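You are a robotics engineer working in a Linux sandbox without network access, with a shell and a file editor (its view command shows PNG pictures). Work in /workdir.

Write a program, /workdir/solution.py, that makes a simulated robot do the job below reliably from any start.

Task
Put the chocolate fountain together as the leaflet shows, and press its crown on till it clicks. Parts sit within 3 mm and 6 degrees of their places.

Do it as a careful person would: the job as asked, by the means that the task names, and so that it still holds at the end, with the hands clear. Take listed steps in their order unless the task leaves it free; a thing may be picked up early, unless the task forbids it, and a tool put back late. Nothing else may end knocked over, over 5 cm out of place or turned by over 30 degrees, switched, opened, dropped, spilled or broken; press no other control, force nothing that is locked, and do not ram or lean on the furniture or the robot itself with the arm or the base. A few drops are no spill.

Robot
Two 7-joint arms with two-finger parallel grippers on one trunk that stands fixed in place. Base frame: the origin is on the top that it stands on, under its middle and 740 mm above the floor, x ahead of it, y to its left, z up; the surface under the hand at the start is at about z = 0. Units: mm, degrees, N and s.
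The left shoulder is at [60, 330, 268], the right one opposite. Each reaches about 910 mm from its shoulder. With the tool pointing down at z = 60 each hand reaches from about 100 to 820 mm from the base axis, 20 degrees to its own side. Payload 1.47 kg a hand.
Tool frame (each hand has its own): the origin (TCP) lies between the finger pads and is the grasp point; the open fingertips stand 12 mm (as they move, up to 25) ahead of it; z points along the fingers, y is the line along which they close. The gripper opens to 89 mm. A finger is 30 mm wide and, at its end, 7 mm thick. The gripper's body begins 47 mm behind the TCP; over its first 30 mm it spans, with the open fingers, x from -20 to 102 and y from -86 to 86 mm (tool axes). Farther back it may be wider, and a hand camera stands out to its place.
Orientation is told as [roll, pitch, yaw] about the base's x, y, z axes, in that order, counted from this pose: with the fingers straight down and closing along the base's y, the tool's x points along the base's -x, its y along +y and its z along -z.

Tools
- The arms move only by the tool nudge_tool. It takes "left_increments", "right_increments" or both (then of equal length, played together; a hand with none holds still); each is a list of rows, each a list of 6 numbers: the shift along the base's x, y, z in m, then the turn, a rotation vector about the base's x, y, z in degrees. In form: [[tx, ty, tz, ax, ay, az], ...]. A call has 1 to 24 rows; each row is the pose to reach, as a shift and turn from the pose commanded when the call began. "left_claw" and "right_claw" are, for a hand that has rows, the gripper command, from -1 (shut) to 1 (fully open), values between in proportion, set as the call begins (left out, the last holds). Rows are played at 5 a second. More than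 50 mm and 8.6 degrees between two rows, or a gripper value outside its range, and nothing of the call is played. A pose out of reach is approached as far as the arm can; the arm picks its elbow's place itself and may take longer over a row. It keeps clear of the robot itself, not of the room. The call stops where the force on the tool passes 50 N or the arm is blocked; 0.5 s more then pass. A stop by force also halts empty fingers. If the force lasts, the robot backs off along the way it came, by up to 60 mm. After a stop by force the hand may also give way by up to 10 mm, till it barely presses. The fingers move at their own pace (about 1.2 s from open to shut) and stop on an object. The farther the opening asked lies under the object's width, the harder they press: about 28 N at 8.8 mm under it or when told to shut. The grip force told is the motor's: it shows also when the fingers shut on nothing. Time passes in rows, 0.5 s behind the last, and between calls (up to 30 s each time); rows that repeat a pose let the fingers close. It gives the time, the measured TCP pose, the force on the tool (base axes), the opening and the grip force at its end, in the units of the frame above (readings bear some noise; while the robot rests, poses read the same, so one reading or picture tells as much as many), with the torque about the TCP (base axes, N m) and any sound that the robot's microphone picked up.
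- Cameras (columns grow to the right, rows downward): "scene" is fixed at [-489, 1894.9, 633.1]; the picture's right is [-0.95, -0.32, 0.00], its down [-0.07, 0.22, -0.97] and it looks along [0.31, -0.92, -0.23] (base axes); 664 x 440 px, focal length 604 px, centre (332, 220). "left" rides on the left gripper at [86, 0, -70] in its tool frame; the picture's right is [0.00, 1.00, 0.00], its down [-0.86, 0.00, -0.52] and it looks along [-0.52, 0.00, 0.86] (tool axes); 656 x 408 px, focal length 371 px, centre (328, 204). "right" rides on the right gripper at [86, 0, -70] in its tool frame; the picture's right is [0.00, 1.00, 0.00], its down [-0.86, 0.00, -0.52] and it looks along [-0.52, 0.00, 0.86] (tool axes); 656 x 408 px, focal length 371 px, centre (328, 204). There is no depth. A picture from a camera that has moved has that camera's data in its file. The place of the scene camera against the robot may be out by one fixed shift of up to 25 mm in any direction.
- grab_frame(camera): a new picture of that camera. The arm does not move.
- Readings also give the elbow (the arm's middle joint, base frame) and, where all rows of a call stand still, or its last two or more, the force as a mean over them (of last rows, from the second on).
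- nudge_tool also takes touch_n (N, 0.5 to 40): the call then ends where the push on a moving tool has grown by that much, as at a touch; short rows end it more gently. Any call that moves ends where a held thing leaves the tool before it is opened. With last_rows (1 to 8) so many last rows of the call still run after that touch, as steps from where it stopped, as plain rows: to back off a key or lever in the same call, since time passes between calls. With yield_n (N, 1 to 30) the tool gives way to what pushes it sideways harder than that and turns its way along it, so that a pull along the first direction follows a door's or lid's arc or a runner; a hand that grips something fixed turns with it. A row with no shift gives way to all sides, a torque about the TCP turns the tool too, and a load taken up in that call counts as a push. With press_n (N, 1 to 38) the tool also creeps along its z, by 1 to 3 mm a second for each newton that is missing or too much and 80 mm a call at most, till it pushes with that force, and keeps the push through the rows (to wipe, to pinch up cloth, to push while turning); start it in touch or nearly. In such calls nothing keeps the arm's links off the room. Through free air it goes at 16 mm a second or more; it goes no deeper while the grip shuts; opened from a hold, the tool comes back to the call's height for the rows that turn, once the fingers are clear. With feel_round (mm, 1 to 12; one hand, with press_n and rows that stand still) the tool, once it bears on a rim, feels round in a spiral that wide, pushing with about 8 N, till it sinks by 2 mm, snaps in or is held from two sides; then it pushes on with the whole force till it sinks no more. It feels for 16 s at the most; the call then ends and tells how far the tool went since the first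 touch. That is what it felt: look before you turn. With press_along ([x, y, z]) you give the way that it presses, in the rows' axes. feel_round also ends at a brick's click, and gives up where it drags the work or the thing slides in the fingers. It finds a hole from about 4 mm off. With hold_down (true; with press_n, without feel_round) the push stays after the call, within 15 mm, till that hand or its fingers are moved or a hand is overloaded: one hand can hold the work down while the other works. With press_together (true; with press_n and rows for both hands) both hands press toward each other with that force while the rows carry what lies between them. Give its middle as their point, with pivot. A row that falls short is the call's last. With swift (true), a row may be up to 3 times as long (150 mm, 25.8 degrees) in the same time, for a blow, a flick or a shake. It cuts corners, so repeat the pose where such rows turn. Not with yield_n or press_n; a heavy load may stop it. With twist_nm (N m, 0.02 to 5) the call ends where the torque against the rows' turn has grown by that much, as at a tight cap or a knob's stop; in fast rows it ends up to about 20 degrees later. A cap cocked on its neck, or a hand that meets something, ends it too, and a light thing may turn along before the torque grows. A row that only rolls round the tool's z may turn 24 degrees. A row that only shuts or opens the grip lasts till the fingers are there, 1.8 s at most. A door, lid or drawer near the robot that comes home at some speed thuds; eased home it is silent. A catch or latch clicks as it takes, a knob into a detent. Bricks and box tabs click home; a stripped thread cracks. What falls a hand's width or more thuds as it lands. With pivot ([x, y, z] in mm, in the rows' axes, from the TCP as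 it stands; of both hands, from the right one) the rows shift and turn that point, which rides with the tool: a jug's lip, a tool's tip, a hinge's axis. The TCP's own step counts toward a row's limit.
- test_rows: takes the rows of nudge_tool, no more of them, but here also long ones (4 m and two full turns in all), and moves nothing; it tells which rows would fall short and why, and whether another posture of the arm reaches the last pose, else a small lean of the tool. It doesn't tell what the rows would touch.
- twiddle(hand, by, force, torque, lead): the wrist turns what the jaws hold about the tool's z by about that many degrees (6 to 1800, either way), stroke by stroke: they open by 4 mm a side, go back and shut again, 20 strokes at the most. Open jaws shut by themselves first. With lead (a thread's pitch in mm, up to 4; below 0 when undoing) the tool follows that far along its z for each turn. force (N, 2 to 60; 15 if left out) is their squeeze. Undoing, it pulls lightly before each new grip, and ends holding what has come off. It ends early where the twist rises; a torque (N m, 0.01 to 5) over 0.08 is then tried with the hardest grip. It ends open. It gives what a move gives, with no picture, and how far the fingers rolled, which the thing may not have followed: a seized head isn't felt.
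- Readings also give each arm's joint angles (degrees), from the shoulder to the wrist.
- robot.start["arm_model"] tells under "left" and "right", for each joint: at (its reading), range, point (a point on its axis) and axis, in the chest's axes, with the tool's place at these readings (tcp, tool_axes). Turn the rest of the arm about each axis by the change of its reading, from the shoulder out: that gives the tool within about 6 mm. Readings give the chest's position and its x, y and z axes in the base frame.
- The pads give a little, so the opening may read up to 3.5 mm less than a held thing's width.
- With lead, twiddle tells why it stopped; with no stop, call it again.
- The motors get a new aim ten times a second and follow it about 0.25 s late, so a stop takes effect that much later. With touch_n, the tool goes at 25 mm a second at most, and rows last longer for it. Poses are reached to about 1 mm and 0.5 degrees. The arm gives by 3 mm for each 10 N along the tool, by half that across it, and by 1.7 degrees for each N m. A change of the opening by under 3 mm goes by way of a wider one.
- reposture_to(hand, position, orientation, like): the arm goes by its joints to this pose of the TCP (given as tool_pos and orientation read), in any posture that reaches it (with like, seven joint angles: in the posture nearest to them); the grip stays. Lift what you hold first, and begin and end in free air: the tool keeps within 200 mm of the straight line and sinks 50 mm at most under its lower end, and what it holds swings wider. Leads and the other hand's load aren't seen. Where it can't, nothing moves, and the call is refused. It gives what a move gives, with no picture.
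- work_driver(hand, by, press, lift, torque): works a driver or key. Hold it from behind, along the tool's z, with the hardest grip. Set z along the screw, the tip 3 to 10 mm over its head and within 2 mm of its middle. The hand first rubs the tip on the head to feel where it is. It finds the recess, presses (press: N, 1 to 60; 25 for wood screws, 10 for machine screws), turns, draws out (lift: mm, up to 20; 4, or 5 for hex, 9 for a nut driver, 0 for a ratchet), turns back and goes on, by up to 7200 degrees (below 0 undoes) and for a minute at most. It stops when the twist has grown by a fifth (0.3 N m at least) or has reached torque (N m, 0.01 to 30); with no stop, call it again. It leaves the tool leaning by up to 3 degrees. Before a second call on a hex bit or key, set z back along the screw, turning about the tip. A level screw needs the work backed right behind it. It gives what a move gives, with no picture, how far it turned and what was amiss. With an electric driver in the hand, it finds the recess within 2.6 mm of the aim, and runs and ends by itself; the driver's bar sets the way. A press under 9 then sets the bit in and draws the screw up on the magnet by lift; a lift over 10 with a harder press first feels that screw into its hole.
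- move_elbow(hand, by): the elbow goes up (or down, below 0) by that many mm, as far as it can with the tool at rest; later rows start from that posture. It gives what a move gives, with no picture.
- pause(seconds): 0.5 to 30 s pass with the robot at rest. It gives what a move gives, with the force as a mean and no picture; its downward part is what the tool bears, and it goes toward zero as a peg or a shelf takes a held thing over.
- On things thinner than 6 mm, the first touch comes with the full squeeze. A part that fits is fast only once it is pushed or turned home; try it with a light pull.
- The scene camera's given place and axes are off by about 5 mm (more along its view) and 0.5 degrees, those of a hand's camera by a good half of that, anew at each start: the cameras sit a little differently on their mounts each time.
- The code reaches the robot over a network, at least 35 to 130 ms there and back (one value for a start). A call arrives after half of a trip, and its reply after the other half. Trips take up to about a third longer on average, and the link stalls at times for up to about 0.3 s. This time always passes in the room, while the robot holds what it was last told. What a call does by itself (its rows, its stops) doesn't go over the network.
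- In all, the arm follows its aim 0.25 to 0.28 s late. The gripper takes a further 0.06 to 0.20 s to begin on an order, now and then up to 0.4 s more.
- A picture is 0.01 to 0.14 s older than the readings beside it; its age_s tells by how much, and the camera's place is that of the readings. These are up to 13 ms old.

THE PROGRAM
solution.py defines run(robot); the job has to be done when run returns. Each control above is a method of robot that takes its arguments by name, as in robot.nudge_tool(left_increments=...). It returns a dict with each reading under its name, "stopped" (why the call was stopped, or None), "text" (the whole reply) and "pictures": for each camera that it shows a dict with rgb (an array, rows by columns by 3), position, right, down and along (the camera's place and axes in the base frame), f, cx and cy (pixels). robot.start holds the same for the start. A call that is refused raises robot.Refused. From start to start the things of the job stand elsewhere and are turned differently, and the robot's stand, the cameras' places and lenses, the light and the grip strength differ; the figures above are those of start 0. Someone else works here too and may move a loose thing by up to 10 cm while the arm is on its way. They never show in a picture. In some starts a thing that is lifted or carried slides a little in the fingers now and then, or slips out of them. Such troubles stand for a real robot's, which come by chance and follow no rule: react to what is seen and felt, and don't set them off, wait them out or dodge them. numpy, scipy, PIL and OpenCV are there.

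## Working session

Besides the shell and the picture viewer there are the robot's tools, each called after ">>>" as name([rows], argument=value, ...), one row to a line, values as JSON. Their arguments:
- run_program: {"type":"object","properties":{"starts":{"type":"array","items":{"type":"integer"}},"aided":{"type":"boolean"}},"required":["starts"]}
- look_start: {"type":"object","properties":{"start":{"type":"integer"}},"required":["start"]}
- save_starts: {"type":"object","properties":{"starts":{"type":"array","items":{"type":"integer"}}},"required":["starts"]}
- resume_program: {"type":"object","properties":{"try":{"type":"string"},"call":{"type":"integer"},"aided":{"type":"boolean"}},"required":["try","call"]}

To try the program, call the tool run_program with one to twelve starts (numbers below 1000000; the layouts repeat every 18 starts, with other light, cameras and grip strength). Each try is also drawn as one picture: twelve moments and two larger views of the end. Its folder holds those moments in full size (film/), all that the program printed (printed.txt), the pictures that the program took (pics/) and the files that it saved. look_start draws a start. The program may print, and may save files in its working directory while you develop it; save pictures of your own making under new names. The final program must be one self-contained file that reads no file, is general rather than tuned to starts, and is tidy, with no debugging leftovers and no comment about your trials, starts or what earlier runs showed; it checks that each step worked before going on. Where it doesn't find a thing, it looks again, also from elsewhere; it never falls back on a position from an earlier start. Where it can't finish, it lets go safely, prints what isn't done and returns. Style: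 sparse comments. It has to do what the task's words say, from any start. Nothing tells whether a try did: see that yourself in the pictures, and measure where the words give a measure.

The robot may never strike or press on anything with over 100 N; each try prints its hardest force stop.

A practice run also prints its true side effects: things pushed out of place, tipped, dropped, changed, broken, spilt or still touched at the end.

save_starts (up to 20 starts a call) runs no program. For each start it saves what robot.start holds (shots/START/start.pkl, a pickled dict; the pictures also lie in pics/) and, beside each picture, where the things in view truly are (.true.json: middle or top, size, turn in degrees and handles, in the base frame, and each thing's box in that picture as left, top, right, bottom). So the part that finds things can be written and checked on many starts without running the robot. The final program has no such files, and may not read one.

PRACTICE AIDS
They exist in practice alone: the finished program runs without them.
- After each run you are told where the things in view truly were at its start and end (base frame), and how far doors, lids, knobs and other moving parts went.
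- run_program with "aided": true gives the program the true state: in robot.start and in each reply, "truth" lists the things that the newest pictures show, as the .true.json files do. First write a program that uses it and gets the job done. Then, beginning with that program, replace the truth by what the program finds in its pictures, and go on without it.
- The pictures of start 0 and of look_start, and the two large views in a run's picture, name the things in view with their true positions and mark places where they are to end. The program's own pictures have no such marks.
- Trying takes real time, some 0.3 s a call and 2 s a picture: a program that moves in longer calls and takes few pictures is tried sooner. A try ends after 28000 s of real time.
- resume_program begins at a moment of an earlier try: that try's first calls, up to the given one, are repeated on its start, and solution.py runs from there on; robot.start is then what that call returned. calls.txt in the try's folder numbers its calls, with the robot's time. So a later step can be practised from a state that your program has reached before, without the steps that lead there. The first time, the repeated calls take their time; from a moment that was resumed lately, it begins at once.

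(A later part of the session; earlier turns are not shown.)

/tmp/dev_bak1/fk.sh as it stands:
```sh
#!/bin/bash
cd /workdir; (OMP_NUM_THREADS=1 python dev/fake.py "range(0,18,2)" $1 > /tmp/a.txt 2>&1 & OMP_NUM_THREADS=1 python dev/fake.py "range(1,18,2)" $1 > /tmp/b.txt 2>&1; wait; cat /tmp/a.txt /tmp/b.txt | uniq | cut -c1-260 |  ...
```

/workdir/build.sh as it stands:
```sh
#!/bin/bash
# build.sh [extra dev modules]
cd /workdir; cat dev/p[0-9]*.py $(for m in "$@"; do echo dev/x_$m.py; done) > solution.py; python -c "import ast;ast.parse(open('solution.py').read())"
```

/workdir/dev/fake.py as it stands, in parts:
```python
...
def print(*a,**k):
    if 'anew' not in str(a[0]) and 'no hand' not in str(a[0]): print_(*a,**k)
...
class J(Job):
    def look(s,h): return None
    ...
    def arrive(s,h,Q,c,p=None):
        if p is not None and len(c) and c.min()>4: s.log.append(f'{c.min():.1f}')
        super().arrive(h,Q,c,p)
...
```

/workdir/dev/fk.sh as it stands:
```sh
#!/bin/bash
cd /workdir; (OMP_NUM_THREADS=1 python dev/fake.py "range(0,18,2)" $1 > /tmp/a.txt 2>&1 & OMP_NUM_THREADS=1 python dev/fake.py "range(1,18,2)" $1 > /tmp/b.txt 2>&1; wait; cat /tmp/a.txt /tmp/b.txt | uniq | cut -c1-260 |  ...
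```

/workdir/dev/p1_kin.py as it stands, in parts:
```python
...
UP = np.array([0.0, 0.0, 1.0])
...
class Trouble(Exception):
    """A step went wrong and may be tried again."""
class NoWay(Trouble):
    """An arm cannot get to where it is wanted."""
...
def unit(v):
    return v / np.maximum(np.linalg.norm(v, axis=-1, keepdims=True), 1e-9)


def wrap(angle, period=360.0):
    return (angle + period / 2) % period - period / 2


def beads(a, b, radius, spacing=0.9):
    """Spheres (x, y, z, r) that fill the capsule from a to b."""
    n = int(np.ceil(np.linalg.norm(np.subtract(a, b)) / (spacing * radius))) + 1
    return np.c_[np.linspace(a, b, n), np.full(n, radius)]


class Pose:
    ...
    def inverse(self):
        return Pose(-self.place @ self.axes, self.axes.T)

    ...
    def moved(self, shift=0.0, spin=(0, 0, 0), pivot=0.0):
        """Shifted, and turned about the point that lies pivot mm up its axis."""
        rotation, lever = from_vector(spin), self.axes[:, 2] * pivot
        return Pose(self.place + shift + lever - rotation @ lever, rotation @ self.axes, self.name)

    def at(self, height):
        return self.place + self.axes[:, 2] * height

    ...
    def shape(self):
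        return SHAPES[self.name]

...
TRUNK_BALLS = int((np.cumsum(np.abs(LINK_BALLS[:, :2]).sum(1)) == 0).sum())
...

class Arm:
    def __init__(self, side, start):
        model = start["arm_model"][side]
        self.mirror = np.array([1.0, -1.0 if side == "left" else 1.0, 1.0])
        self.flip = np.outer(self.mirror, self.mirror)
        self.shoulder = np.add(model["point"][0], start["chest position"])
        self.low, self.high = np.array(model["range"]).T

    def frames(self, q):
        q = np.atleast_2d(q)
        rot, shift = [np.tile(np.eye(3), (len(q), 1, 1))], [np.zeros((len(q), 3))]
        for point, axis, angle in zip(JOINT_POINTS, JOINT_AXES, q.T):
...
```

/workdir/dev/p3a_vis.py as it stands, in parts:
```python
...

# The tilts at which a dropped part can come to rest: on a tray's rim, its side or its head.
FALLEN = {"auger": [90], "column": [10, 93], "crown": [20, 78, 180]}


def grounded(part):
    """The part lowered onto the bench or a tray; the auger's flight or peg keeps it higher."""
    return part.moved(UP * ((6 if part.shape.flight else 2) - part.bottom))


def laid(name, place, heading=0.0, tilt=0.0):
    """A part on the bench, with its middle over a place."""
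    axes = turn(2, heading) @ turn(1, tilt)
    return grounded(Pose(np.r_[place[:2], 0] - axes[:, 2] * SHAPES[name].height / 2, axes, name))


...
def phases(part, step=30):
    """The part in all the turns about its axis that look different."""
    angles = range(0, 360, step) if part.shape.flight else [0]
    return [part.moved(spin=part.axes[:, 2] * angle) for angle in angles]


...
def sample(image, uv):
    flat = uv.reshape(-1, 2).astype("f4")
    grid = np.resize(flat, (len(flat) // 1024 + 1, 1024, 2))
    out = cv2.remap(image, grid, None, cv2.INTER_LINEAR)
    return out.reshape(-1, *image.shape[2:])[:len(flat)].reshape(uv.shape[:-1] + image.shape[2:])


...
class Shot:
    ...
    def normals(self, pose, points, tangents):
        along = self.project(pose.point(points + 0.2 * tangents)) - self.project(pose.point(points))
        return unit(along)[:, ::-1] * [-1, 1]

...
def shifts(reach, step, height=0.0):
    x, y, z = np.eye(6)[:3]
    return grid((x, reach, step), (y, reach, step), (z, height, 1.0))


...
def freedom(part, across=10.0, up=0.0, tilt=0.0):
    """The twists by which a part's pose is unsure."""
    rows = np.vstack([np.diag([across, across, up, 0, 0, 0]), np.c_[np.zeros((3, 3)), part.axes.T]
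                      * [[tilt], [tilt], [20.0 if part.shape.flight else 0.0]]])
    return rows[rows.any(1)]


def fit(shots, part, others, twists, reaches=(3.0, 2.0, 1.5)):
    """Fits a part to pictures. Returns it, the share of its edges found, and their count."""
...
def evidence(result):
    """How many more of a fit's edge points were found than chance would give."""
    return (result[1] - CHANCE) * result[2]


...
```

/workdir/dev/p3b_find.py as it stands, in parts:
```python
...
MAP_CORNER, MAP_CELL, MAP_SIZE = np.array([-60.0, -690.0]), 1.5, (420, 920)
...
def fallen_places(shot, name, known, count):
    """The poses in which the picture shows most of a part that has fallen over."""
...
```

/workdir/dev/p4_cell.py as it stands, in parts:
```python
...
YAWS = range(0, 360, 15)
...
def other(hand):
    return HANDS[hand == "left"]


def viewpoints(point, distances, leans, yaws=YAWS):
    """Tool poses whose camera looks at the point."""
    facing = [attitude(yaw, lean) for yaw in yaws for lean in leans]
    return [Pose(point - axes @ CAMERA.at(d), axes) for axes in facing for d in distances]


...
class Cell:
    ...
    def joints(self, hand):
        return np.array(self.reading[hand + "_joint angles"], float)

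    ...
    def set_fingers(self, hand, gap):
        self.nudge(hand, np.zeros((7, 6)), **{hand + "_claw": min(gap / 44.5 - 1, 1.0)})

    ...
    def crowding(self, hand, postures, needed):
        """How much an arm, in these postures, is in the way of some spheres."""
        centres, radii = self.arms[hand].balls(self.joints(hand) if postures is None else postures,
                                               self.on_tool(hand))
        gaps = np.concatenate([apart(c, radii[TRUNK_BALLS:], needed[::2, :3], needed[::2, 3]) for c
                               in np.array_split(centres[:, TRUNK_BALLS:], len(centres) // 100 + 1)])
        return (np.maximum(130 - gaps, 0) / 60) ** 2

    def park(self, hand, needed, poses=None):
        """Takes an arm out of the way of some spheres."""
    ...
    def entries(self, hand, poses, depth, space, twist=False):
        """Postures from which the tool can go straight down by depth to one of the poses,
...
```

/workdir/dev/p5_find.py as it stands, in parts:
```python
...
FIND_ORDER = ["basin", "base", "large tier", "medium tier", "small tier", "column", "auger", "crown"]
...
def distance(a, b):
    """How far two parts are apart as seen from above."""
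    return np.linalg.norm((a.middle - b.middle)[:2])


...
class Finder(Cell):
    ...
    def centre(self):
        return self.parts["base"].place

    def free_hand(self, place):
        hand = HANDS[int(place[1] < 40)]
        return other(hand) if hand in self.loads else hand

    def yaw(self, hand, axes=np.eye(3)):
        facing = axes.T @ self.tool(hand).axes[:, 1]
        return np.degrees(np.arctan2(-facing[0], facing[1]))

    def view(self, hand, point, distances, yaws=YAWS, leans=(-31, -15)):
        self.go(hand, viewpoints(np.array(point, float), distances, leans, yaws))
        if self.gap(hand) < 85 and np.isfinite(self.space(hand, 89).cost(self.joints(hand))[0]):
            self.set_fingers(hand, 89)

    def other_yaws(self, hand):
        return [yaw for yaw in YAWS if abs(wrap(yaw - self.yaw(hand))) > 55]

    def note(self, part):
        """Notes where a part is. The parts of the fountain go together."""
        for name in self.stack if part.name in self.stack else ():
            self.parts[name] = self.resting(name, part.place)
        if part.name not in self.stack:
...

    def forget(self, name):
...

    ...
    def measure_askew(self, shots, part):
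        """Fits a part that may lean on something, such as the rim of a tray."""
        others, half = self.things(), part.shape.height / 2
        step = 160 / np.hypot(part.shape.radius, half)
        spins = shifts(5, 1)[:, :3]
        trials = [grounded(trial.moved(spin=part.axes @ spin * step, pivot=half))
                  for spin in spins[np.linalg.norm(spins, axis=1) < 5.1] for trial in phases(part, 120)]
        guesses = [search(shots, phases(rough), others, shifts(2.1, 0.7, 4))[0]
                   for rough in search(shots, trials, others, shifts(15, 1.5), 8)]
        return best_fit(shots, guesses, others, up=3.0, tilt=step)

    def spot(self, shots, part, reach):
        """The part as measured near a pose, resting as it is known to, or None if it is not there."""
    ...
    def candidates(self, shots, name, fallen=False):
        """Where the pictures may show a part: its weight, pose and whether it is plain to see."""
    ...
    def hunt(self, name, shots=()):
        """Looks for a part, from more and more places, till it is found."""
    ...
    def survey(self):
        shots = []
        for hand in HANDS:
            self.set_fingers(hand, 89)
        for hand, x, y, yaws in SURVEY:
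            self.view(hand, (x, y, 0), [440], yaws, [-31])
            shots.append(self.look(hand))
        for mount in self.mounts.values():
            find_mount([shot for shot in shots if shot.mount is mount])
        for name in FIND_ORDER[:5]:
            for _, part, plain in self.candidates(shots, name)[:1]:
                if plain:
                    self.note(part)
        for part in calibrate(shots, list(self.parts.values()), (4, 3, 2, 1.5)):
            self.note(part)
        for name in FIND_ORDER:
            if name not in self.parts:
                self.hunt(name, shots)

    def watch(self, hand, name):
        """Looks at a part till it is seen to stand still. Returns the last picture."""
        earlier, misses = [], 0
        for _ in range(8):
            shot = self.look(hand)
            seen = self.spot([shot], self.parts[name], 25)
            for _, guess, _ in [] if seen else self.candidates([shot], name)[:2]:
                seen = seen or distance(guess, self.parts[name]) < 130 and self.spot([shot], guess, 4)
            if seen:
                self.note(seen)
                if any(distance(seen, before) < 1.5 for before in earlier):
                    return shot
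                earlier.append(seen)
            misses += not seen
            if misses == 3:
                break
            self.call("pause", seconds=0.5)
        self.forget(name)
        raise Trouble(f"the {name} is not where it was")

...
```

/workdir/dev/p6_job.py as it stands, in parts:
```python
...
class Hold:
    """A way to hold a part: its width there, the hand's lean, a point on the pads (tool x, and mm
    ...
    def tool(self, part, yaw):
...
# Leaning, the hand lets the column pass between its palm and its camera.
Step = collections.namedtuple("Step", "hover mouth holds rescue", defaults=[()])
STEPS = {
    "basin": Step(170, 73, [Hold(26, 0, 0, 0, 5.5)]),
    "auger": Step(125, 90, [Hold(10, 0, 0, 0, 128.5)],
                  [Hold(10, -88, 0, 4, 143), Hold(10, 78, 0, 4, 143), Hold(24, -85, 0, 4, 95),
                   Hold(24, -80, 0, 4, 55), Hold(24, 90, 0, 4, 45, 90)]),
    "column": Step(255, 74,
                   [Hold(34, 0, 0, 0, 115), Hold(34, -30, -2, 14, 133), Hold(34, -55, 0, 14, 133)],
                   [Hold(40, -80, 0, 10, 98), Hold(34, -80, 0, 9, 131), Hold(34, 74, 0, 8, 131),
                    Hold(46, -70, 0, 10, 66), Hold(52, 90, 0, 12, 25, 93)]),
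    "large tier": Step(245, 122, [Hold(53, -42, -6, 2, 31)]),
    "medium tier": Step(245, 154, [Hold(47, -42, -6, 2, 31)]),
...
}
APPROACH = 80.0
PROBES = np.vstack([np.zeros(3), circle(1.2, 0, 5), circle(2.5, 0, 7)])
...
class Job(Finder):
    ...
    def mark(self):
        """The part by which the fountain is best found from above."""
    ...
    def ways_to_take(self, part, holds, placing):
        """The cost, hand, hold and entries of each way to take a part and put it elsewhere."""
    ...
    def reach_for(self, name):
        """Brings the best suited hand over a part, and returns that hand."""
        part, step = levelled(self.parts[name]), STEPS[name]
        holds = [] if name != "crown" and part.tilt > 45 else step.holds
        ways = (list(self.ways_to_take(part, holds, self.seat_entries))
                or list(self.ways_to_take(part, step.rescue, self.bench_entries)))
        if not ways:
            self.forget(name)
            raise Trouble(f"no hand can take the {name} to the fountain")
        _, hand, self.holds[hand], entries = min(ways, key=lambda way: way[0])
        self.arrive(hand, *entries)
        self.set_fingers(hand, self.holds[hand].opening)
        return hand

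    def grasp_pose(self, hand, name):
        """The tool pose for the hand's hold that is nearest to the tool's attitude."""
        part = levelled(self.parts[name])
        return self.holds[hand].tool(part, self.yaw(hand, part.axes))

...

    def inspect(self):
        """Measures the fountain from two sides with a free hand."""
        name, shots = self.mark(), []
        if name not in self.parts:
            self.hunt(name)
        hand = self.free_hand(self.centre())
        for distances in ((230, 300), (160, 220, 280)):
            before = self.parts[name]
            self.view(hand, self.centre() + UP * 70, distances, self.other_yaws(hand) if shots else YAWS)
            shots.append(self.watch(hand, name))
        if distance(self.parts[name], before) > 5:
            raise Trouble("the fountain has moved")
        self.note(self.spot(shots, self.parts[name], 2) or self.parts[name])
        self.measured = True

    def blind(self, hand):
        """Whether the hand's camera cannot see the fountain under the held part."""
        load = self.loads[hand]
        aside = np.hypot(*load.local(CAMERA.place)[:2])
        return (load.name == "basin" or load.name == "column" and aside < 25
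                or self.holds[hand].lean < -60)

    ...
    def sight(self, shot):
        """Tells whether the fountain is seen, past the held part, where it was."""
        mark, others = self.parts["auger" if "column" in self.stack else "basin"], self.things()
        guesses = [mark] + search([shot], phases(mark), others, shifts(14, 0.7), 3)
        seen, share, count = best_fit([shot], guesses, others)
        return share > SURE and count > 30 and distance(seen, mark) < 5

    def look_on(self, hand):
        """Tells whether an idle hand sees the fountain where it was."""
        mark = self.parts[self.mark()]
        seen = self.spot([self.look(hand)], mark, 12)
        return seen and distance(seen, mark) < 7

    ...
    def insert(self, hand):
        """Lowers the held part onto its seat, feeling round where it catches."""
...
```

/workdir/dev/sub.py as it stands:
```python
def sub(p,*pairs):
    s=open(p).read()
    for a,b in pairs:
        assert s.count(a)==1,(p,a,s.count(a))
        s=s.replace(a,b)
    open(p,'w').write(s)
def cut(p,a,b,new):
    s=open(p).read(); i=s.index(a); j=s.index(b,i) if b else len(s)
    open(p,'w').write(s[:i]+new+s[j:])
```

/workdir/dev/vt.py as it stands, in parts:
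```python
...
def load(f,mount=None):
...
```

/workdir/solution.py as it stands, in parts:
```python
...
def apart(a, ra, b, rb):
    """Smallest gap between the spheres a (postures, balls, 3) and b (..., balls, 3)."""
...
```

```bash
cd /workdir; cp -r dev /tmp/dev_bak2; python - <<'E'
import sys; sys.path.insert(0,'dev')
from sub import *
cut('dev/p6_job.py','    def inspect(self):','    def blind(self','''    def inspect(self):
        """Measures the fountain from opposite sides, so that the camera's errors cancel."""
        name, seen = self.mark(), []
        if name not in self.parts:
            self.hunt(name)
        hand = self.free_hand(self.centre())
        for least in (0, 140, 55):
            with contextlib.suppress(NoWay):
                if len(seen) < 2:
                    self.view(hand, self.centre() + UP * 70, (180, 230, 300),
                              self.other_yaws(hand, least))
                    self.watch(hand, name)
                    seen.append(self.parts[name])
        if not seen:
            raise NoWay("the fountain cannot be looked at")
        if distance(seen[0], seen[-1]) > 10:
            raise Trouble("the fountain has moved")
        self.note(seen[0].moved((seen[-1].place - seen[0].place) / 2))
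        self.measured = True

''')
sub('dev/p6_job.py',
("count > 30 and distance(seen, mark) < 5","count > 30 and distance(seen, mark) < 7"),
("""        seen = self.spot([self.look(hand)], mark, 12)
        return seen and distance(seen, mark) < 7""","""        seen = self.spot([self.look(hand)], mark, 16)
        return seen and distance(seen, mark) < 12"""))
sub('dev/p5_find.py',
("""    def other_yaws(self, hand):
        return [yaw for yaw in YAWS if abs(wrap(yaw - self.yaw(hand))) > 55]""",
"""    def other_yaws(self, hand, least=55):
        return [yaw for yaw in YAWS if abs(wrap(yaw - self.yaw(hand))) >= least]"""))
E
awk 'length>100 {print FILENAME":"FNR": "$0}' dev/p[0-9]*.py
```

```text
dev/p1_kin.py:151:              beads((65, 0, -100), (45, 0, -108), 12, 2), beads((-42, 0, -90), (-42, 0, -108), 17, 2)]
dev/p3a_vis.py:20:         solid = np.zeros((int(self.height / self.CELL) + 20, int(self.radius / self.CELL) + 20), "u1")
dev/p3a_vis.py:75:         over = wrap(at[..., 2] - high - np.arctan2(at[..., 1], at[..., 0]) * pitch / (2 * np.pi), pitch)
dev/p3a_vis.py:164: FINGER_EDGES = np.array([[(10, 44.4, 10.42), (-11, 44.4, 10.42)], [(-14.06, 44.4, 6), (-14.06, 44.4, -8)],
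dev/p3a_vis.py:253:         return points, self.normals(self.tool, points, np.tile(unit(ends[:, 1] - ends[:, 0]), (12, 1)))
dev/p3a_vis.py:377:     return max((fit(shots, guess, others, freedom(guess, **unsure)) for guess in guesses), key=evidence)
dev/p3a_vis.py:410:     """Fits one camera's mount, in place, to the open fingers alone, trying several first guesses."""
dev/p3b_find.py:13:     tone = cv2.warpPerspective(shot.tone, warp, MAP_SIZE, flags=flags, borderMode=cv2.BORDER_REPLICATE)
dev/p3b_find.py:53:         trials = [laid(name, tile, heading, tilt) for heading in range(0, 360, 18 if tilt < 180 else 360)]
dev/p4_cell.py:96:         for sound in re.findall(r"snap|click|pop", "".join(re.findall("heard.*", self.reading["text"]))):
dev/p4_cell.py:131:         arm, space, tool, q, by = self.arms[hand], self.space(hand), self.tool(hand), self.joints(hand), 0
dev/p4_cell.py:210:                                in np.array_split(centres[:, TRUNK_BALLS:], len(centres) // 100 + 1)])
dev/p5_find.py:6: FIND_ORDER = ["basin", "base", "large tier", "medium tier", "small tier", "column", "auger", "crown"]
dev/p5_find.py:75:                   for spin in spins[np.linalg.norm(spins, axis=1) < 5.1] for trial in phases(part, 120)]
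dev/p5_find.py:81:         """The part as measured near a pose, resting as it is known to, or None if it is not there."""
dev/p5_find.py:93:         taken += [(*p.place[:2], p.shape.radius) for p in self.parts.values() if p.name not in group]
dev/p5_find.py:95:         guesses += [(part, 0) for part in (fallen_places(shots[-1], name, known, 8) if fallen else ())]
dev/p5_find.py:110:                 self.view(hand, part.middle, (210, 260, 320), self.other_yaws(hand) if shots else YAWS,
dev/p5_find.py:181:                 seen = seen or distance(guess, self.parts[name]) < 130 and self.spot([shot], guess, 4)
dev/p6_job.py:93:             high, costs, passing = self.entries(hand, [hold.tool(part, yaw) for yaw in YAWS], APPROACH,
dev/p6_job.py:169:         found, share, _ = max(fits, key=lambda f: evidence(f) / (1 + 0.06 * (part.inverse() @ f[0]).tilt))
dev/p6_job.py:216:             self.park(other(hand), needed, viewpoints(self.centre() + UP * 40, (330, 420), (10, 25)))
```

```bash
cd /workdir; python - <<'E'
import sys; sys.path.insert(0,'dev')
from sub import *
sub('dev/p1_kin.py',
("""             beads((65, 0, -100), (45, 0, -108), 12, 2), beads((-42, 0, -90), (-42, 0, -108), 17, 2)]""",
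"""             beads((65, 0, -100), (45, 0, -108), 12, 2),
             beads((-42, 0, -90), (-42, 0, -108), 17, 2)]"""),
("""class Arm:
    def __init__""","""class Arm:
    \"\"\"The kinematics of one arm. A posture q is its seven joint angles; q may hold many.\"\"\"

    def __init__"""))
sub('dev/p3a_vis.py',
("""        solid = np.zeros((int(self.height / self.CELL) + 20, int(self.radius / self.CELL) + 20), "u1")
""","""        solid = np.zeros([int(size / self.CELL) + 20 for size in (self.height, self.radius)], "u1")
"""),
("""        over = wrap(at[..., 2] - high - np.arctan2(at[..., 1], at[..., 0]) * pitch / (2 * np.pi), pitch)
""","""        turns = np.arctan2(at[..., 1], at[..., 0]) / (2 * np.pi)
        over = wrap(at[..., 2] - high - turns * pitch, pitch)
"""),
("""FINGER_EDGES = np.array([[(10, 44.4, 10.42), (-11, 44.4, 10.42)], [(-14.06, 44.4, 6), (-14.06, 44.4, -8)],
                         [(14, 48, 11.84), (14, 50.4, 11.84)], [(15, 52.18, 7), (15, 52.18, -5)],
                         [(15, 53.23, -10), (15, 53.23, -18)]])""",
"""FINGER_EDGES = np.array([
    [(10, 44.4, 10.42), (-11, 44.4, 10.42)], [(-14.06, 44.4, 6), (-14.06, 44.4, -8)],
    [(14, 48, 11.84), (14, 50.4, 11.84)], [(15, 52.18, 7), (15, 52.18, -5)],
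    [(15, 53.23, -10), (15, 53.23, -18)]])"""),
("""        return points, self.normals(self.tool, points, np.tile(unit(ends[:, 1] - ends[:, 0]), (12, 1)))
""","""        tangents = np.tile(unit(ends[:, 1] - ends[:, 0]), (12, 1))
        return points, self.normals(self.tool, points, tangents)
"""),
("""    return max((fit(shots, guess, others, freedom(guess, **unsure)) for guess in guesses), key=evidence)
""","""    fits = [fit(shots, guess, others, freedom(guess, **unsure)) for guess in guesses]
    return max(fits, key=evidence)
"""),
("""Fits one camera's mount, in place, to the open fingers alone, trying several first guesses.""",
"""Fits one camera's mount, in place, to the open fingers alone, from several first guesses."""),
("""    grid = np.resize(flat, (len(flat) // 1024 + 1, 1024, 2))
    out = cv2.remap(image, grid, None, cv2.INTER_LINEAR)""","""    block = np.resize(flat, (len(flat) // 1024 + 1, 1024, 2))
    out = cv2.remap(image, block, None, cv2.INTER_LINEAR)"""),
("""

# The tilts at which a dropped""","""
# The tilts at which a dropped"""))
sub('dev/p3b_find.py',
("""    tone = cv2.warpPerspective(shot.tone, warp, MAP_SIZE, flags=flags, borderMode=cv2.BORDER_REPLICATE)
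""","""    tone = cv2.warpPerspective(shot.tone, warp, MAP_SIZE, flags=flags,
                               borderMode=cv2.BORDER_REPLICATE)
"""),
("""        trials = [laid(name, tile, heading, tilt) for heading in range(0, 360, 18 if tilt < 180 else 360)]
""","""        headings = range(0, 360, 18) if tilt < 180 else [0]
        trials = [laid(name, tile, heading, tilt) for heading in headings]
"""))
sub('dev/p4_cell.py',
("""        for sound in re.findall(r"snap|click|pop", "".join(re.findall("heard.*", self.reading["text"]))):
""","""        heard = " ".join(re.findall("heard.*", self.reading["text"]))
        for sound in re.findall("snap|click|pop", heard):
"""),
("""        arm, space, tool, q, by = self.arms[hand], self.space(hand), self.tool(hand), self.joints(hand), 0
""","""        arm, space, tool = self.arms[hand], self.space(hand), self.tool(hand)
        q, by = self.joints(hand), 0
"""),
("""        gaps = np.concatenate([apart(c, radii[TRUNK_BALLS:], needed[::2, :3], needed[::2, 3]) for c
                               in np.array_split(centres[:, TRUNK_BALLS:], len(centres) // 100 + 1)])
""","""        batches = np.array_split(centres[:, TRUNK_BALLS:], len(centres) // 100 + 1)
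        gaps = np.concatenate([apart(batch, radii[TRUNK_BALLS:], needed[::2, :3], needed[::2, 3])
                               for batch in batches])
"""))
sub('dev/p5_find.py',
("""FIND_ORDER = ["basin", "base", "large tier", "medium tier", "small tier", "column", "auger", "crown"]
""","""LARGE_PARTS = ["basin", "base", "large tier", "medium tier", "small tier"]
SMALL_PARTS = ["column", "auger", "crown"]
"""),
("for name in FIND_ORDER[:5]:","for name in LARGE_PARTS:"),
("for name in FIND_ORDER:","for name in LARGE_PARTS + SMALL_PARTS:"),
("""        spins = shifts(5, 1)[:, :3]
        trials = [grounded(trial.moved(spin=part.axes @ spin * step, pivot=half))
                  for spin in spins[np.linalg.norm(spins, axis=1) < 5.1] for trial in phases(part, 120)]
""","""        spins = [spin for spin in shifts(5, 1)[:, :3] if np.linalg.norm(spin) < 5.1]
        trials = [grounded(trial.moved(spin=part.axes @ spin * step, pivot=half))
                  for spin in spins for trial in phases(part, 120)]
"""),
("""The part as measured near a pose, resting as it is known to, or None if it is not there.""",
"""The part as measured near a pose, resting as it is known to; None if it is not there."""),
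("""        taken += [(*p.place[:2], p.shape.radius) for p in self.parts.values() if p.name not in group]
""","""        taken += [(*part.place[:2], part.shape.radius) for part in self.parts.values()
                  if part.name not in group]
"""),
("""        guesses += [(part, 0) for part in (fallen_places(shots[-1], name, known, 8) if fallen else ())]
""","""        if fallen:
            guesses += [(part, 0) for part in fallen_places(shots[-1], name, known, 8)]
"""),
("""                self.view(hand, part.middle, (210, 260, 320), self.other_yaws(hand) if shots else YAWS,
                          (-60, -5))
""","""                yaws = self.other_yaws(hand) if shots else YAWS
                self.view(hand, part.middle, (210, 260, 320), yaws, (-60, -5))
"""),
("""            for _, guess, _ in [] if seen else self.candidates([shot], name)[:2]:
                seen = seen or distance(guess, self.parts[name]) < 130 and self.spot([shot], guess, 4)
""","""            for _, guess, _ in [] if seen else self.candidates([shot], name)[:2]:
                if not seen and distance(guess, self.parts[name]) < 130:
                    seen = self.spot([shot], guess, 4)
"""))
sub('dev/p6_job.py',
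("""            high, costs, passing = self.entries(hand, [hold.tool(part, yaw) for yaw in YAWS], APPROACH,
                                                self.space(hand, hold.opening, near, alone=True))
""","""            grasps = [hold.tool(part, yaw) for yaw in YAWS]
            space = self.space(hand, hold.opening, near, alone=True)
            high, costs, passing = self.entries(hand, grasps, APPROACH, space)
"""),
("""        found, share, _ = max(fits, key=lambda f: evidence(f) / (1 + 0.06 * (part.inverse() @ f[0]).tilt))
""","""        merits = [evidence(f) / (1 + 0.06 * (part.inverse() @ f[0]).tilt) for f in fits]
        found, share, _ = fits[np.argmax(merits)]
"""),
("""            self.park(other(hand), needed, viewpoints(self.centre() + UP * 40, (330, 420), (10, 25)))
""","""            lookouts = viewpoints(self.centre() + UP * 40, (330, 420), (10, 25))
            self.park(other(hand), needed, lookouts)
"""))
E
grep -n FIND_ORDER dev/*.py; awk 'length>100 {print FILENAME":"FNR": "$0}' dev/p[0-9]*.py; ./build.sh; python -m pyflakes solution.py 2>&1 | head; time dev/fk.sh 0
```

```text
dev/t20.py:11:        T=early[-1].things; parts=[T[n] for n in T if n in FIND_ORDER[:5] or len(use)>4]
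python3.13: No module named pyflakes
0 0 ok 10s moves 36 auge:l0@128.5 colu:l-55@133 crow:r-44@27.5
2 0 ok 10s moves 35 auge:l0@128.5 colu:l-30@133 crow:r-44@27.5
4 0 ok 10s moves 36 auge:l0@128.5 colu:l-55@133 crow:r-44@27.5
6 0 ok 10s moves 40 auge:l0@128.5 colu:l-30@133 crow:r-44@27.5
8 0 ok 11s moves 42 auge:r0@128.5 colu:l0@115 crow:l-44@27.5
10 0 ok 10s moves 40 auge:r0@128.5 colu:l0@115 crow:r-44@27.5
12 0 ok 10s moves 38 auge:r0@128.5 colu:l-55@133 crow:l-44@27.5
14 0 ok 10s moves 38 auge:l0@128.5 colu:l-30@133 crow:r-44@27.5
16 0 ok 9s moves 34 auge:l0@128.5 colu:r0@115 crow:r-44@27.5
1 0 ok 10s moves 35 auge:l0@128.5 colu:l-30@133 crow:r-44@27.5
3 0 ok 9s moves 34 auge:l0@128.5 colu:l-55@133 crow:r-44@27.5
5 0 ok 10s moves 37 auge:l0@128.5 colu:l-30@133 crow:r-44@27.5
7 0 ok 9s moves 33 auge:l0@128.5 colu:l0@115 crow:r-44@27.5
9 0 ok 13s moves 37 5.8 auge:r0@128.5 colu:l0@115 crow:l-44@27.5
11 0 ok 10s moves 39 auge:l0@128.5 colu:l-30@133 crow:l-44@27.5
13 0 ok 10s moves 38 auge:l0@128.5 colu:l-55@133 crow:r-44@27.5
15 0 ok 8s moves 34 auge:r0@128.5 colu:l-30@133 crow:l-44@27.5
17 0 ok 8s moves 33 auge:l0@128.5 colu:l-30@133 crow:r-44@27.5
real	1m30.373s
user	2m41.547s
sys	0m16.219s
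```

```bash
cd /workdir; cat dev/fake.py | head -80; dev/fk.sh 1; dev/fk.sh 2
```

```text
import pickle,json,sys,time,glob
for f in sorted(glob.glob('/workdir/dev/p[0-9]*.py')): exec(open(f).read())
np.set_printoptions(precision=1,suppress=True,linewidth=200)
class Fake:
    class Refused(Exception): pass
    def __init__(s,n):
        s.start=pickle.load(open(f'/workdir/shots/{n}/start.pkl','rb')); s.arms={h:Arm(h,s.start) for h in HANDS}
        s.q={h:np.array(s.start[h+'_joint angles']) for h in HANDS}; s.gap={h:89. for h in HANDS}; s.n=0; s.job=None
    def read(s):
        r=dict(stopped=None,text='',time=0)
        for h in HANDS:
            p,a=s.arms[h].tool(s.q[h]); r[h+'_tool_pos']=p[0]; r[h+'_orientation']=Rotation.from_matrix(a[0]@TOOL_DOWN).as_euler('xyz',degrees=True)
            r[h+'_joint angles']=s.q[h]; r[h+'_finger_gap']=s.gap[h]; r[h+'_grasp_force']=0
        return r
    def reposture_to(s,hand,like,**k): s.q[hand]=np.array(like); s.n+=1; return s.read()
    def pause(s,**k): return s.read()
    def nudge_tool(s,**k):
        for h in HANDS:
            if h+'_claw' in k: s.gap[h]=(k[h+'_claw']+1)*44.5 or s.width
            if h+'_increments' in k:
                r=np.array(k[h+'_increments'][-1]); p,a=s.arms[h].tool(s.q[h])
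                q=s.arms[h].follow(s.q[h],p[0]+r[:3]*1000,from_vector(r[3:])@a[0],6)[0,-1]
                if s.arms[h].slack(q)<2: print('  !! limit',h,q)
                else: s.q[h]=q
        return s.read()
print_=print
def print(*a,**k):
    if 'anew' not in str(a[0]) and 'no hand' not in str(a[0]): print_(*a,**k)
def layout(n):
    T={}
    for c in ('scene','left','right'):
        for t in json.load(open(f'/workdir/shots/{n}/pics/000_{c}.true.json'))['things']: T[t['name']]=t
    P={}
    for m in SHAPES:
        for k,t in T.items():
            if m in k and 'tray' not in k: P[m]=Pose([*t['centre'][:2],t['foot_top_z'][0]],None,m)
    P.setdefault('column',Pose([160,380,0],None,'column'))
    return P
class J(Job):
    def look(s,h): return None
    def watch(s,h,n,*a): return None
    def spot(s,shots,p,r): return p
    def check_load(s,*a): pass
    def aim(s,h): pass
    def click(s,h): s.clicked=True
    def on_fountain(s,shots,n): return s.parts[n]
    def engage(s,h,w): s.swivel(h,55);s.swivel(h,55)
    def hunt(s,n,*a): raise Hopeless('lost '+n)
    def survey(s):
        for hand, x, y, yaws in SURVEY: s.view(hand, (x,y,0),[440],yaws,[-31])
        s.parts=s.P
    def take(s,n):
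        if n in s.fall:
            p=s.parts[n]; s.origins[n]=p.place; s.parts[n]=s.fall.pop(n); s.log.append(f'F{s.parts[n].middle[:2].round().astype(int)}t{s.parts[n].tilt:.0f}')
        h=super().take(n); s.log.append(f'{n[:4]}:{h[0]}{s.holds[h].lean}@{s.holds[h].height}'*(n in FALLEN)); return h
    def reach_for(s,n):
        h=super().reach_for(n); s.robot.width=s.holds[h].width; return h
    def set_down(s,h):
        hold=s.holds[h]; n=s.loads[h].name; s.forget=lambda n:0; super().set_down(h); del s.forget
        p=s.parts[n]; s.parts[n]=laid(n,p.middle,np.degrees(np.arctan2(p.axes[1,2],p.axes[0,2])),78 if n=='crown' and hold.landing else hold.landing); s.log.append('down')
    def travel(s,h,Q,c):
        n=s.robot.n; super().travel(h,Q,c)
        if s.robot.n-n>3: s.log.append(f'via{s.robot.n-n-1}')
    def arrive(s,h,Q,c,p=None):
        if p is not None and len(c) and c.min()>4: s.log.append(f'{c.min():.1f}')
        super().arrive(h,Q,c,p)
    def park(s,h,*a): super().park(h,*a)
def trial(n,seed):
    r=Fake(n); j=J(r); j.P=layout(n); j.log=[]; t0=time.time()
    j.fall={}
    if seed>=100:
        g=np.random.default_rng(seed*100+n)
        for m in FALLEN:
            for _ in range(500):
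                a=g.random()*360; c=j.P[m].place+turn(2,a)[:,0]*g.uniform(40,110); p=laid(m,c,a+g.normal(0,30),g.choice([t for t in FALLEN[m] if t>40]))
                obs=[(q.place[:2],q.shape.radius) for k,q in j.P.items() if list(SEATS).index(k)>list(SEATS).index(m)]+[(j.P['base'].place[:2],72),((0,0),75),((60,330),70),((60,-330),70)]
                if all(np.linalg.norm(b[:2]-c)>b[3]+rr for c,rr in obs for b in cover(p)) and all(30<b[0]<490 and b[1]>-570 for b in cover(p)): j.fall[m]=p; break
    elif seed:
        g=np.random.default_rng(seed*100+n)
        for m in ['base',g.choice([k for k in j.P if k not in('auger','base')])]:
Trying again: the right arm finds no way.
0 1 FAIL too many attempts failed 13s moves 37 base[ 222. -109.6] small tier[ 101.6 -210.6] auge:l0@128.5 colu:l-55@133 5.7 5.7 5.7 5.7 5.7 5.7 5.7 5.7 5.7 5.7 5.7 5.7
2 1 ok 11s moves 37 base[239.6 66.4] large tier[ 387.8 -168.4] auge:l0@128.5 colu:l-30@133 crow:r-44@27.5
4 1 FAIL lost small tier 10s moves 26 base[ 228.3 -106.8] small tier[ 93.5 -75.3] auge:l0@128.5 colu:l-55@133
6 1 ok 14s moves 42 base[263.3 -10. ] medium tier[ 215.8 -322. ] auge:l0@128.5 colu:l-30@133 crow:r-44@27.5
8 1 ok 13s moves 48 base[311.2 38.8] basin[334.4 455.1] auge:r0@128.5 colu:l0@115 crow:l-44@27.5
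10 1 ok 11s moves 38 base[172.6 36.5] medium tier[ 262. -301.6] auge:r0@128.5 colu:l0@115 crow:r-44@27.5
12 1 ok 14s moves 43 base[173.2 197.5] column[163.8 342.3] auge:r0@128.5 colu:l-55@133 crow:l-44@27.5
14 1 ok 14s moves 39 base[391. 29.8] basin[325. 284.9] auge:l0@128.5 colu:l-30@133 crow:r-44@27.5
16 1 ok 9s moves 32 base[211.9 -0.6] column[339.2 -34. ] auge:l0@128.5 colu:r0@115 crow:r-44@27.5
1 1 ok 9s moves 36 base[254.4 133. ] column[177.6 463. ] auge:l0@128.5 colu:l-30@133 crow:r-44@27.5
3 1 ok 10s moves 45 base[349.5 74.3] small tier[ 196.4 -167.1] auge:l0@128.5 colu:l-55@133 crow:r-44@27.5
5 1 ok 11s moves 37 base[ 318.7 -109.1] column[146.2 190.2] auge:l0@128.5 colu:r0@115 crow:r-44@27.5
7 1 ok 15s moves 46 base[ 70.6 -159.4] basin[348.7 17.8] auge:l0@128.5 colu:l0@115 crow:r-44@27.5
9 1 ok 17s moves 42 base[212.7 192.1] medium tier[ 199.9 -218.8] 5.9 auge:r0@128.5 colu:l0@115 crow:r-44@27.5
11 1 ok 15s moves 46 base[206.6 60.8] large tier[ 422.6 -163.1] auge:l0@128.5 colu:l-30@133 crow:l-44@27.5
13 1 ok 13s moves 41 base[178.4 68.5] column[108.8 241.4] auge:l0@128.5 colu:l-55@133 crow:r-44@27.5
15 1 ok 9s moves 36 base[341.5 73.3] medium tier[ 298.5 -262.2] auge:r0@128.5 colu:l-30@133 crow:l-44@27.5
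17 1 ok 8s moves 35 base[377.9 12.1] basin[331.7 277.2] auge:l0@128.5 colu:l-30@133 crow:r-44@27.5
Trying again: the left arm finds no way.
0 2 ok 154s moves 51 base[ 248.4 -117.1] basin[347.7 227.7] auge:l0@128.5 colu:l-55@133 crow:r-44@27.5
2 2 ok 9s moves 36 base[212. -49.] column[105.3 436.8] auge:l0@128.5 colu:l-55@133 crow:r-44@27.5
4 2 ok 10s moves 37 base[258. -0.1] small tier[ 50.9 -195.2] auge:l0@128.5 colu:l-55@133 crow:r-44@27.5
6 2 ok 10s moves 38 base[282.8 32.5] medium tier[ 235.8 -281.9] auge:l0@128.5 colu:l-30@133 crow:r-44@27.5
8 2 FAIL lost crown 10s moves 38 base[323.8 25.1] crown[ 85.8 -232.6] auge:r0@128.5 colu:l0@115
10 2 ok 10s moves 39 base[220.2 9.1] column[200.4 143.6] auge:r0@128.5 colu:r0@115 crow:r-44@27.5
12 2 ok 14s moves 48 base[157.4 203.2] basin[330.2 302.8] auge:r0@128.5 colu:l-55@133 crow:l-44@27.5
14 2 ok 10s moves 40 base[299.9 -1. ] basin[354.2 156.1] auge:l0@128.5 colu:l-30@133 crow:r-44@27.5
16 2 ok 9s moves 31 base[256.4 -30. ] crown[ 358.1 -472.1] auge:l0@128.5 colu:r0@115 crow:r-44@27.5
1 2 ok 9s moves 35 base[238.5 47.1] column[161.4 452.1] auge:l0@128.5 colu:l-30@133 crow:r-44@27.5
3 2 ok 9s moves 37 base[309.7 61.1] large tier[ 410.9 -154.6] auge:l0@128.5 colu:l-55@133 crow:r-44@27.5
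5 2 ok 9s moves 37 base[276.6 -15.7] medium tier[ 369.9 -436.5] auge:l0@128.5 colu:l-30@133 crow:r-44@27.5
7 2 ok 13s moves 47 base[ 50.9 -166.8] basin[337.4 173. ] auge:l0@128.5 colu:l0@115 crow:r-44@27.5
Trying again: the left arm finds no way.
9 2 FAIL too many attempts failed 105s moves 16 base[109.7 168.2] small tier[ 407.6 -312.5] 6.3 auge:r0@128.5
11 2 ok 21s moves 40 base[266.4 -8.2] basin[270.1 254.3] auge:l0@128.5 colu:l-30@133 crow:l-44@27.5
13 2 FAIL lost small tier 8s moves 24 base[192. -57.5] column[219.2 320.5] auge:l0@128.5 colu:l-30@133
15 2 ok 10s moves 40 base[320.6 75.1] crown[ 62.2 -107.6] auge:r0@128.5 colu:l-30@133 crow:l-44@27.5
17 2 ok 9s moves 34 base[ 296.7 -110.7] small tier[ 212.3 -243.1] auge:l0@128.5 colu:l-30@133 crow:r-44@27.5
```

```bash
cd /workdir; cat > dev/mv.py <<'E'
import sys,glob,pickle,numpy as np
for r in sys.argv[1:]:
    fs=sorted(glob.glob(r+'/[0-9]*.pkl')); last={}; held=set(); out=[]
    for f in fs:
        try: d=pickle.load(open(f,'rb'))
        except Exception: continue
        if 'held' not in d: break
        held|=set(d['held'])
        for n in d.get('fresh',[]):
            c=np.array(d['truth'][n]['centre'])
            if n in last and np.linalg.norm((c-last[n])[:2])>6 and not any(h in n for h in held): out.append(f"{n}:{last[n][:2]}->{c[:2]} @{f.split('/')[-1][:-4]} t{d['read']['time']:.0f}")
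            last[n]=c
    if out: print(r[5:],*out,sep='  ')
E
python dev/mv.py runs/0*; ls runs | wc -l
```

```text
012_start1  fountain base:[311.  64.]->[250.  41.] @007_watch t21
012_start3  large tier:[ 403. -220.]->[ 377. -245.] @039_watch t162
019_start115  fountain leaflet:[ 603. -149.]->[ 610. -151.] @119_sweep t720
019_start17  medium tier:[ 277. -367.]->[ 305. -343.] @050_take t245  medium tier:[ 305. -343.]->[ 315. -347.] @051_watch t259
023_start120  large tier:[ 353. -120.]->[ 361. -181.] @042_watch t209
62
```

```bash
cd /workdir; python - <<'E'
import sys; sys.path.insert(0,'dev')
from sub import *
cut('dev/p6_job.py','''    "large tier": Step(245, 122''','''APPROACH = 80.0''','''    "large tier": tier_step(122, 53),
    "medium tier": tier_step(154, 47),
    "small tier": tier_step(190, 41),
    "crown": Step(255, 206, [Hold(54, -44, -7, 9, 27.5), Hold(54, -76, 0, 12, 27.5, -78)],
                  [Hold(54, 0, 0, 10, 27.5), Hold(54, -22, 0, 10, 27.5),
                   Hold(42, 120, -8, 7, 7, 86), Hold(54, 78, 0, 12, 27.5, 78)]),
}
''')
sub('dev/p6_job.py',
('''defaults=[()])
STEPS = {''','''defaults=[()])


def tier_step(mouth, collar):
    return Step(245, mouth, [Hold(collar, -42, -6, 2, 31)],
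                [Hold(collar, 0, 0, 6, 31), Hold(collar, -22, -3, 4, 31)])


STEPS = {'''))
cut('dev/p6_job.py','''        holds = [] if name != "crown" and part.tilt > 45''','''    def grasp_pose''','''        holds = [] if name != "crown" and part.tilt > 45 else step.holds
        for choice in ((holds, self.seat_entries), (step.rescue, self.bench_entries)):
            ways = sorted(self.ways_to_take(part, *choice), key=lambda way: way[0])
            for _, hand, self.holds[hand], entries in ways[:3]:
                with contextlib.suppress(NoWay):
                    self.arrive(hand, *entries)
                    self.set_fingers(hand, self.holds[hand].opening)
                    return hand
        self.forget(name)
        raise Trouble(f"no hand can take the {name} to the fountain")

''')
E
sed -n 80,100p dev/fake.py; sed -i 's/for m in \[.base.,g.choice/for m in ["base",g.choice/' dev/fake.py; for a in "[0,4] 1" "[8,13] 2"; do set -- $a; OMP_NUM_THREADS=1 python dev/fake.py "$1" $2 2>&1 | uniq | cut -c1-250 & done; wait
```

```text
        for m in ['base',g.choice([k for k in j.P if k not in('auger','base')])]:
            for _ in range(200):
                a=g.random()*6.28; p=j.P[m].moved(np.array([np.cos(a),np.sin(a),0])*g.uniform(50,100)); R=SHAPES[m].radius+(14 if m=='base' else 0)
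                obs=[(q.place[:2],q.shape.radius) for k,q in j.P.items() if k!=m]+[((0,0),75),((60,330),70),((60,-330),70)]
                if all(np.linalg.norm(p.place[:2]-c)>R+rr+3 for c,rr in obs) and 30<p.place[0]<490-R and p.place[1]>-560: j.P[m]=p; j.log.append(f'{m}{p.place[:2]}'); break
    try: j.assemble(); j.withdraw(); ok='ok'
    except Hopeless as e: ok='FAIL '+str(e)
    print(n,seed,ok,f'{time.time()-t0:.0f}s moves {r.n}',' '.join(' '.join(j.log).split()),flush=True)
if __name__=='__main__':
    for n in eval(sys.argv[1]): trial(n,int(sys.argv[2]))
0 1 ok 11s moves 42 base[ 222. -109.6] small tier[ 101.6 -210.6] auge:l0@128.5 colu:l-55@133 5.7 down crow:r-44@27.5
4 1 FAIL lost small tier 8s moves 26 base[ 228.3 -106.8] small tier[ 93.5 -75.3] auge:l0@128.5 colu:l-55@133
8 2 FAIL lost crown 10s moves 38 base[323.8 25.1] crown[ 85.8 -232.6] auge:r0@128.5 colu:l0@115
13 2 ok 13s moves 41 base[192. -57.5] column[219.2 320.5] auge:l0@128.5 colu:l-30@133 down crow:r-44@27.5
```

```bash
cd /workdir; dev/fk.sh 0 | grep -v " ok " ; ./build.sh log
```

```text
(no output)
```

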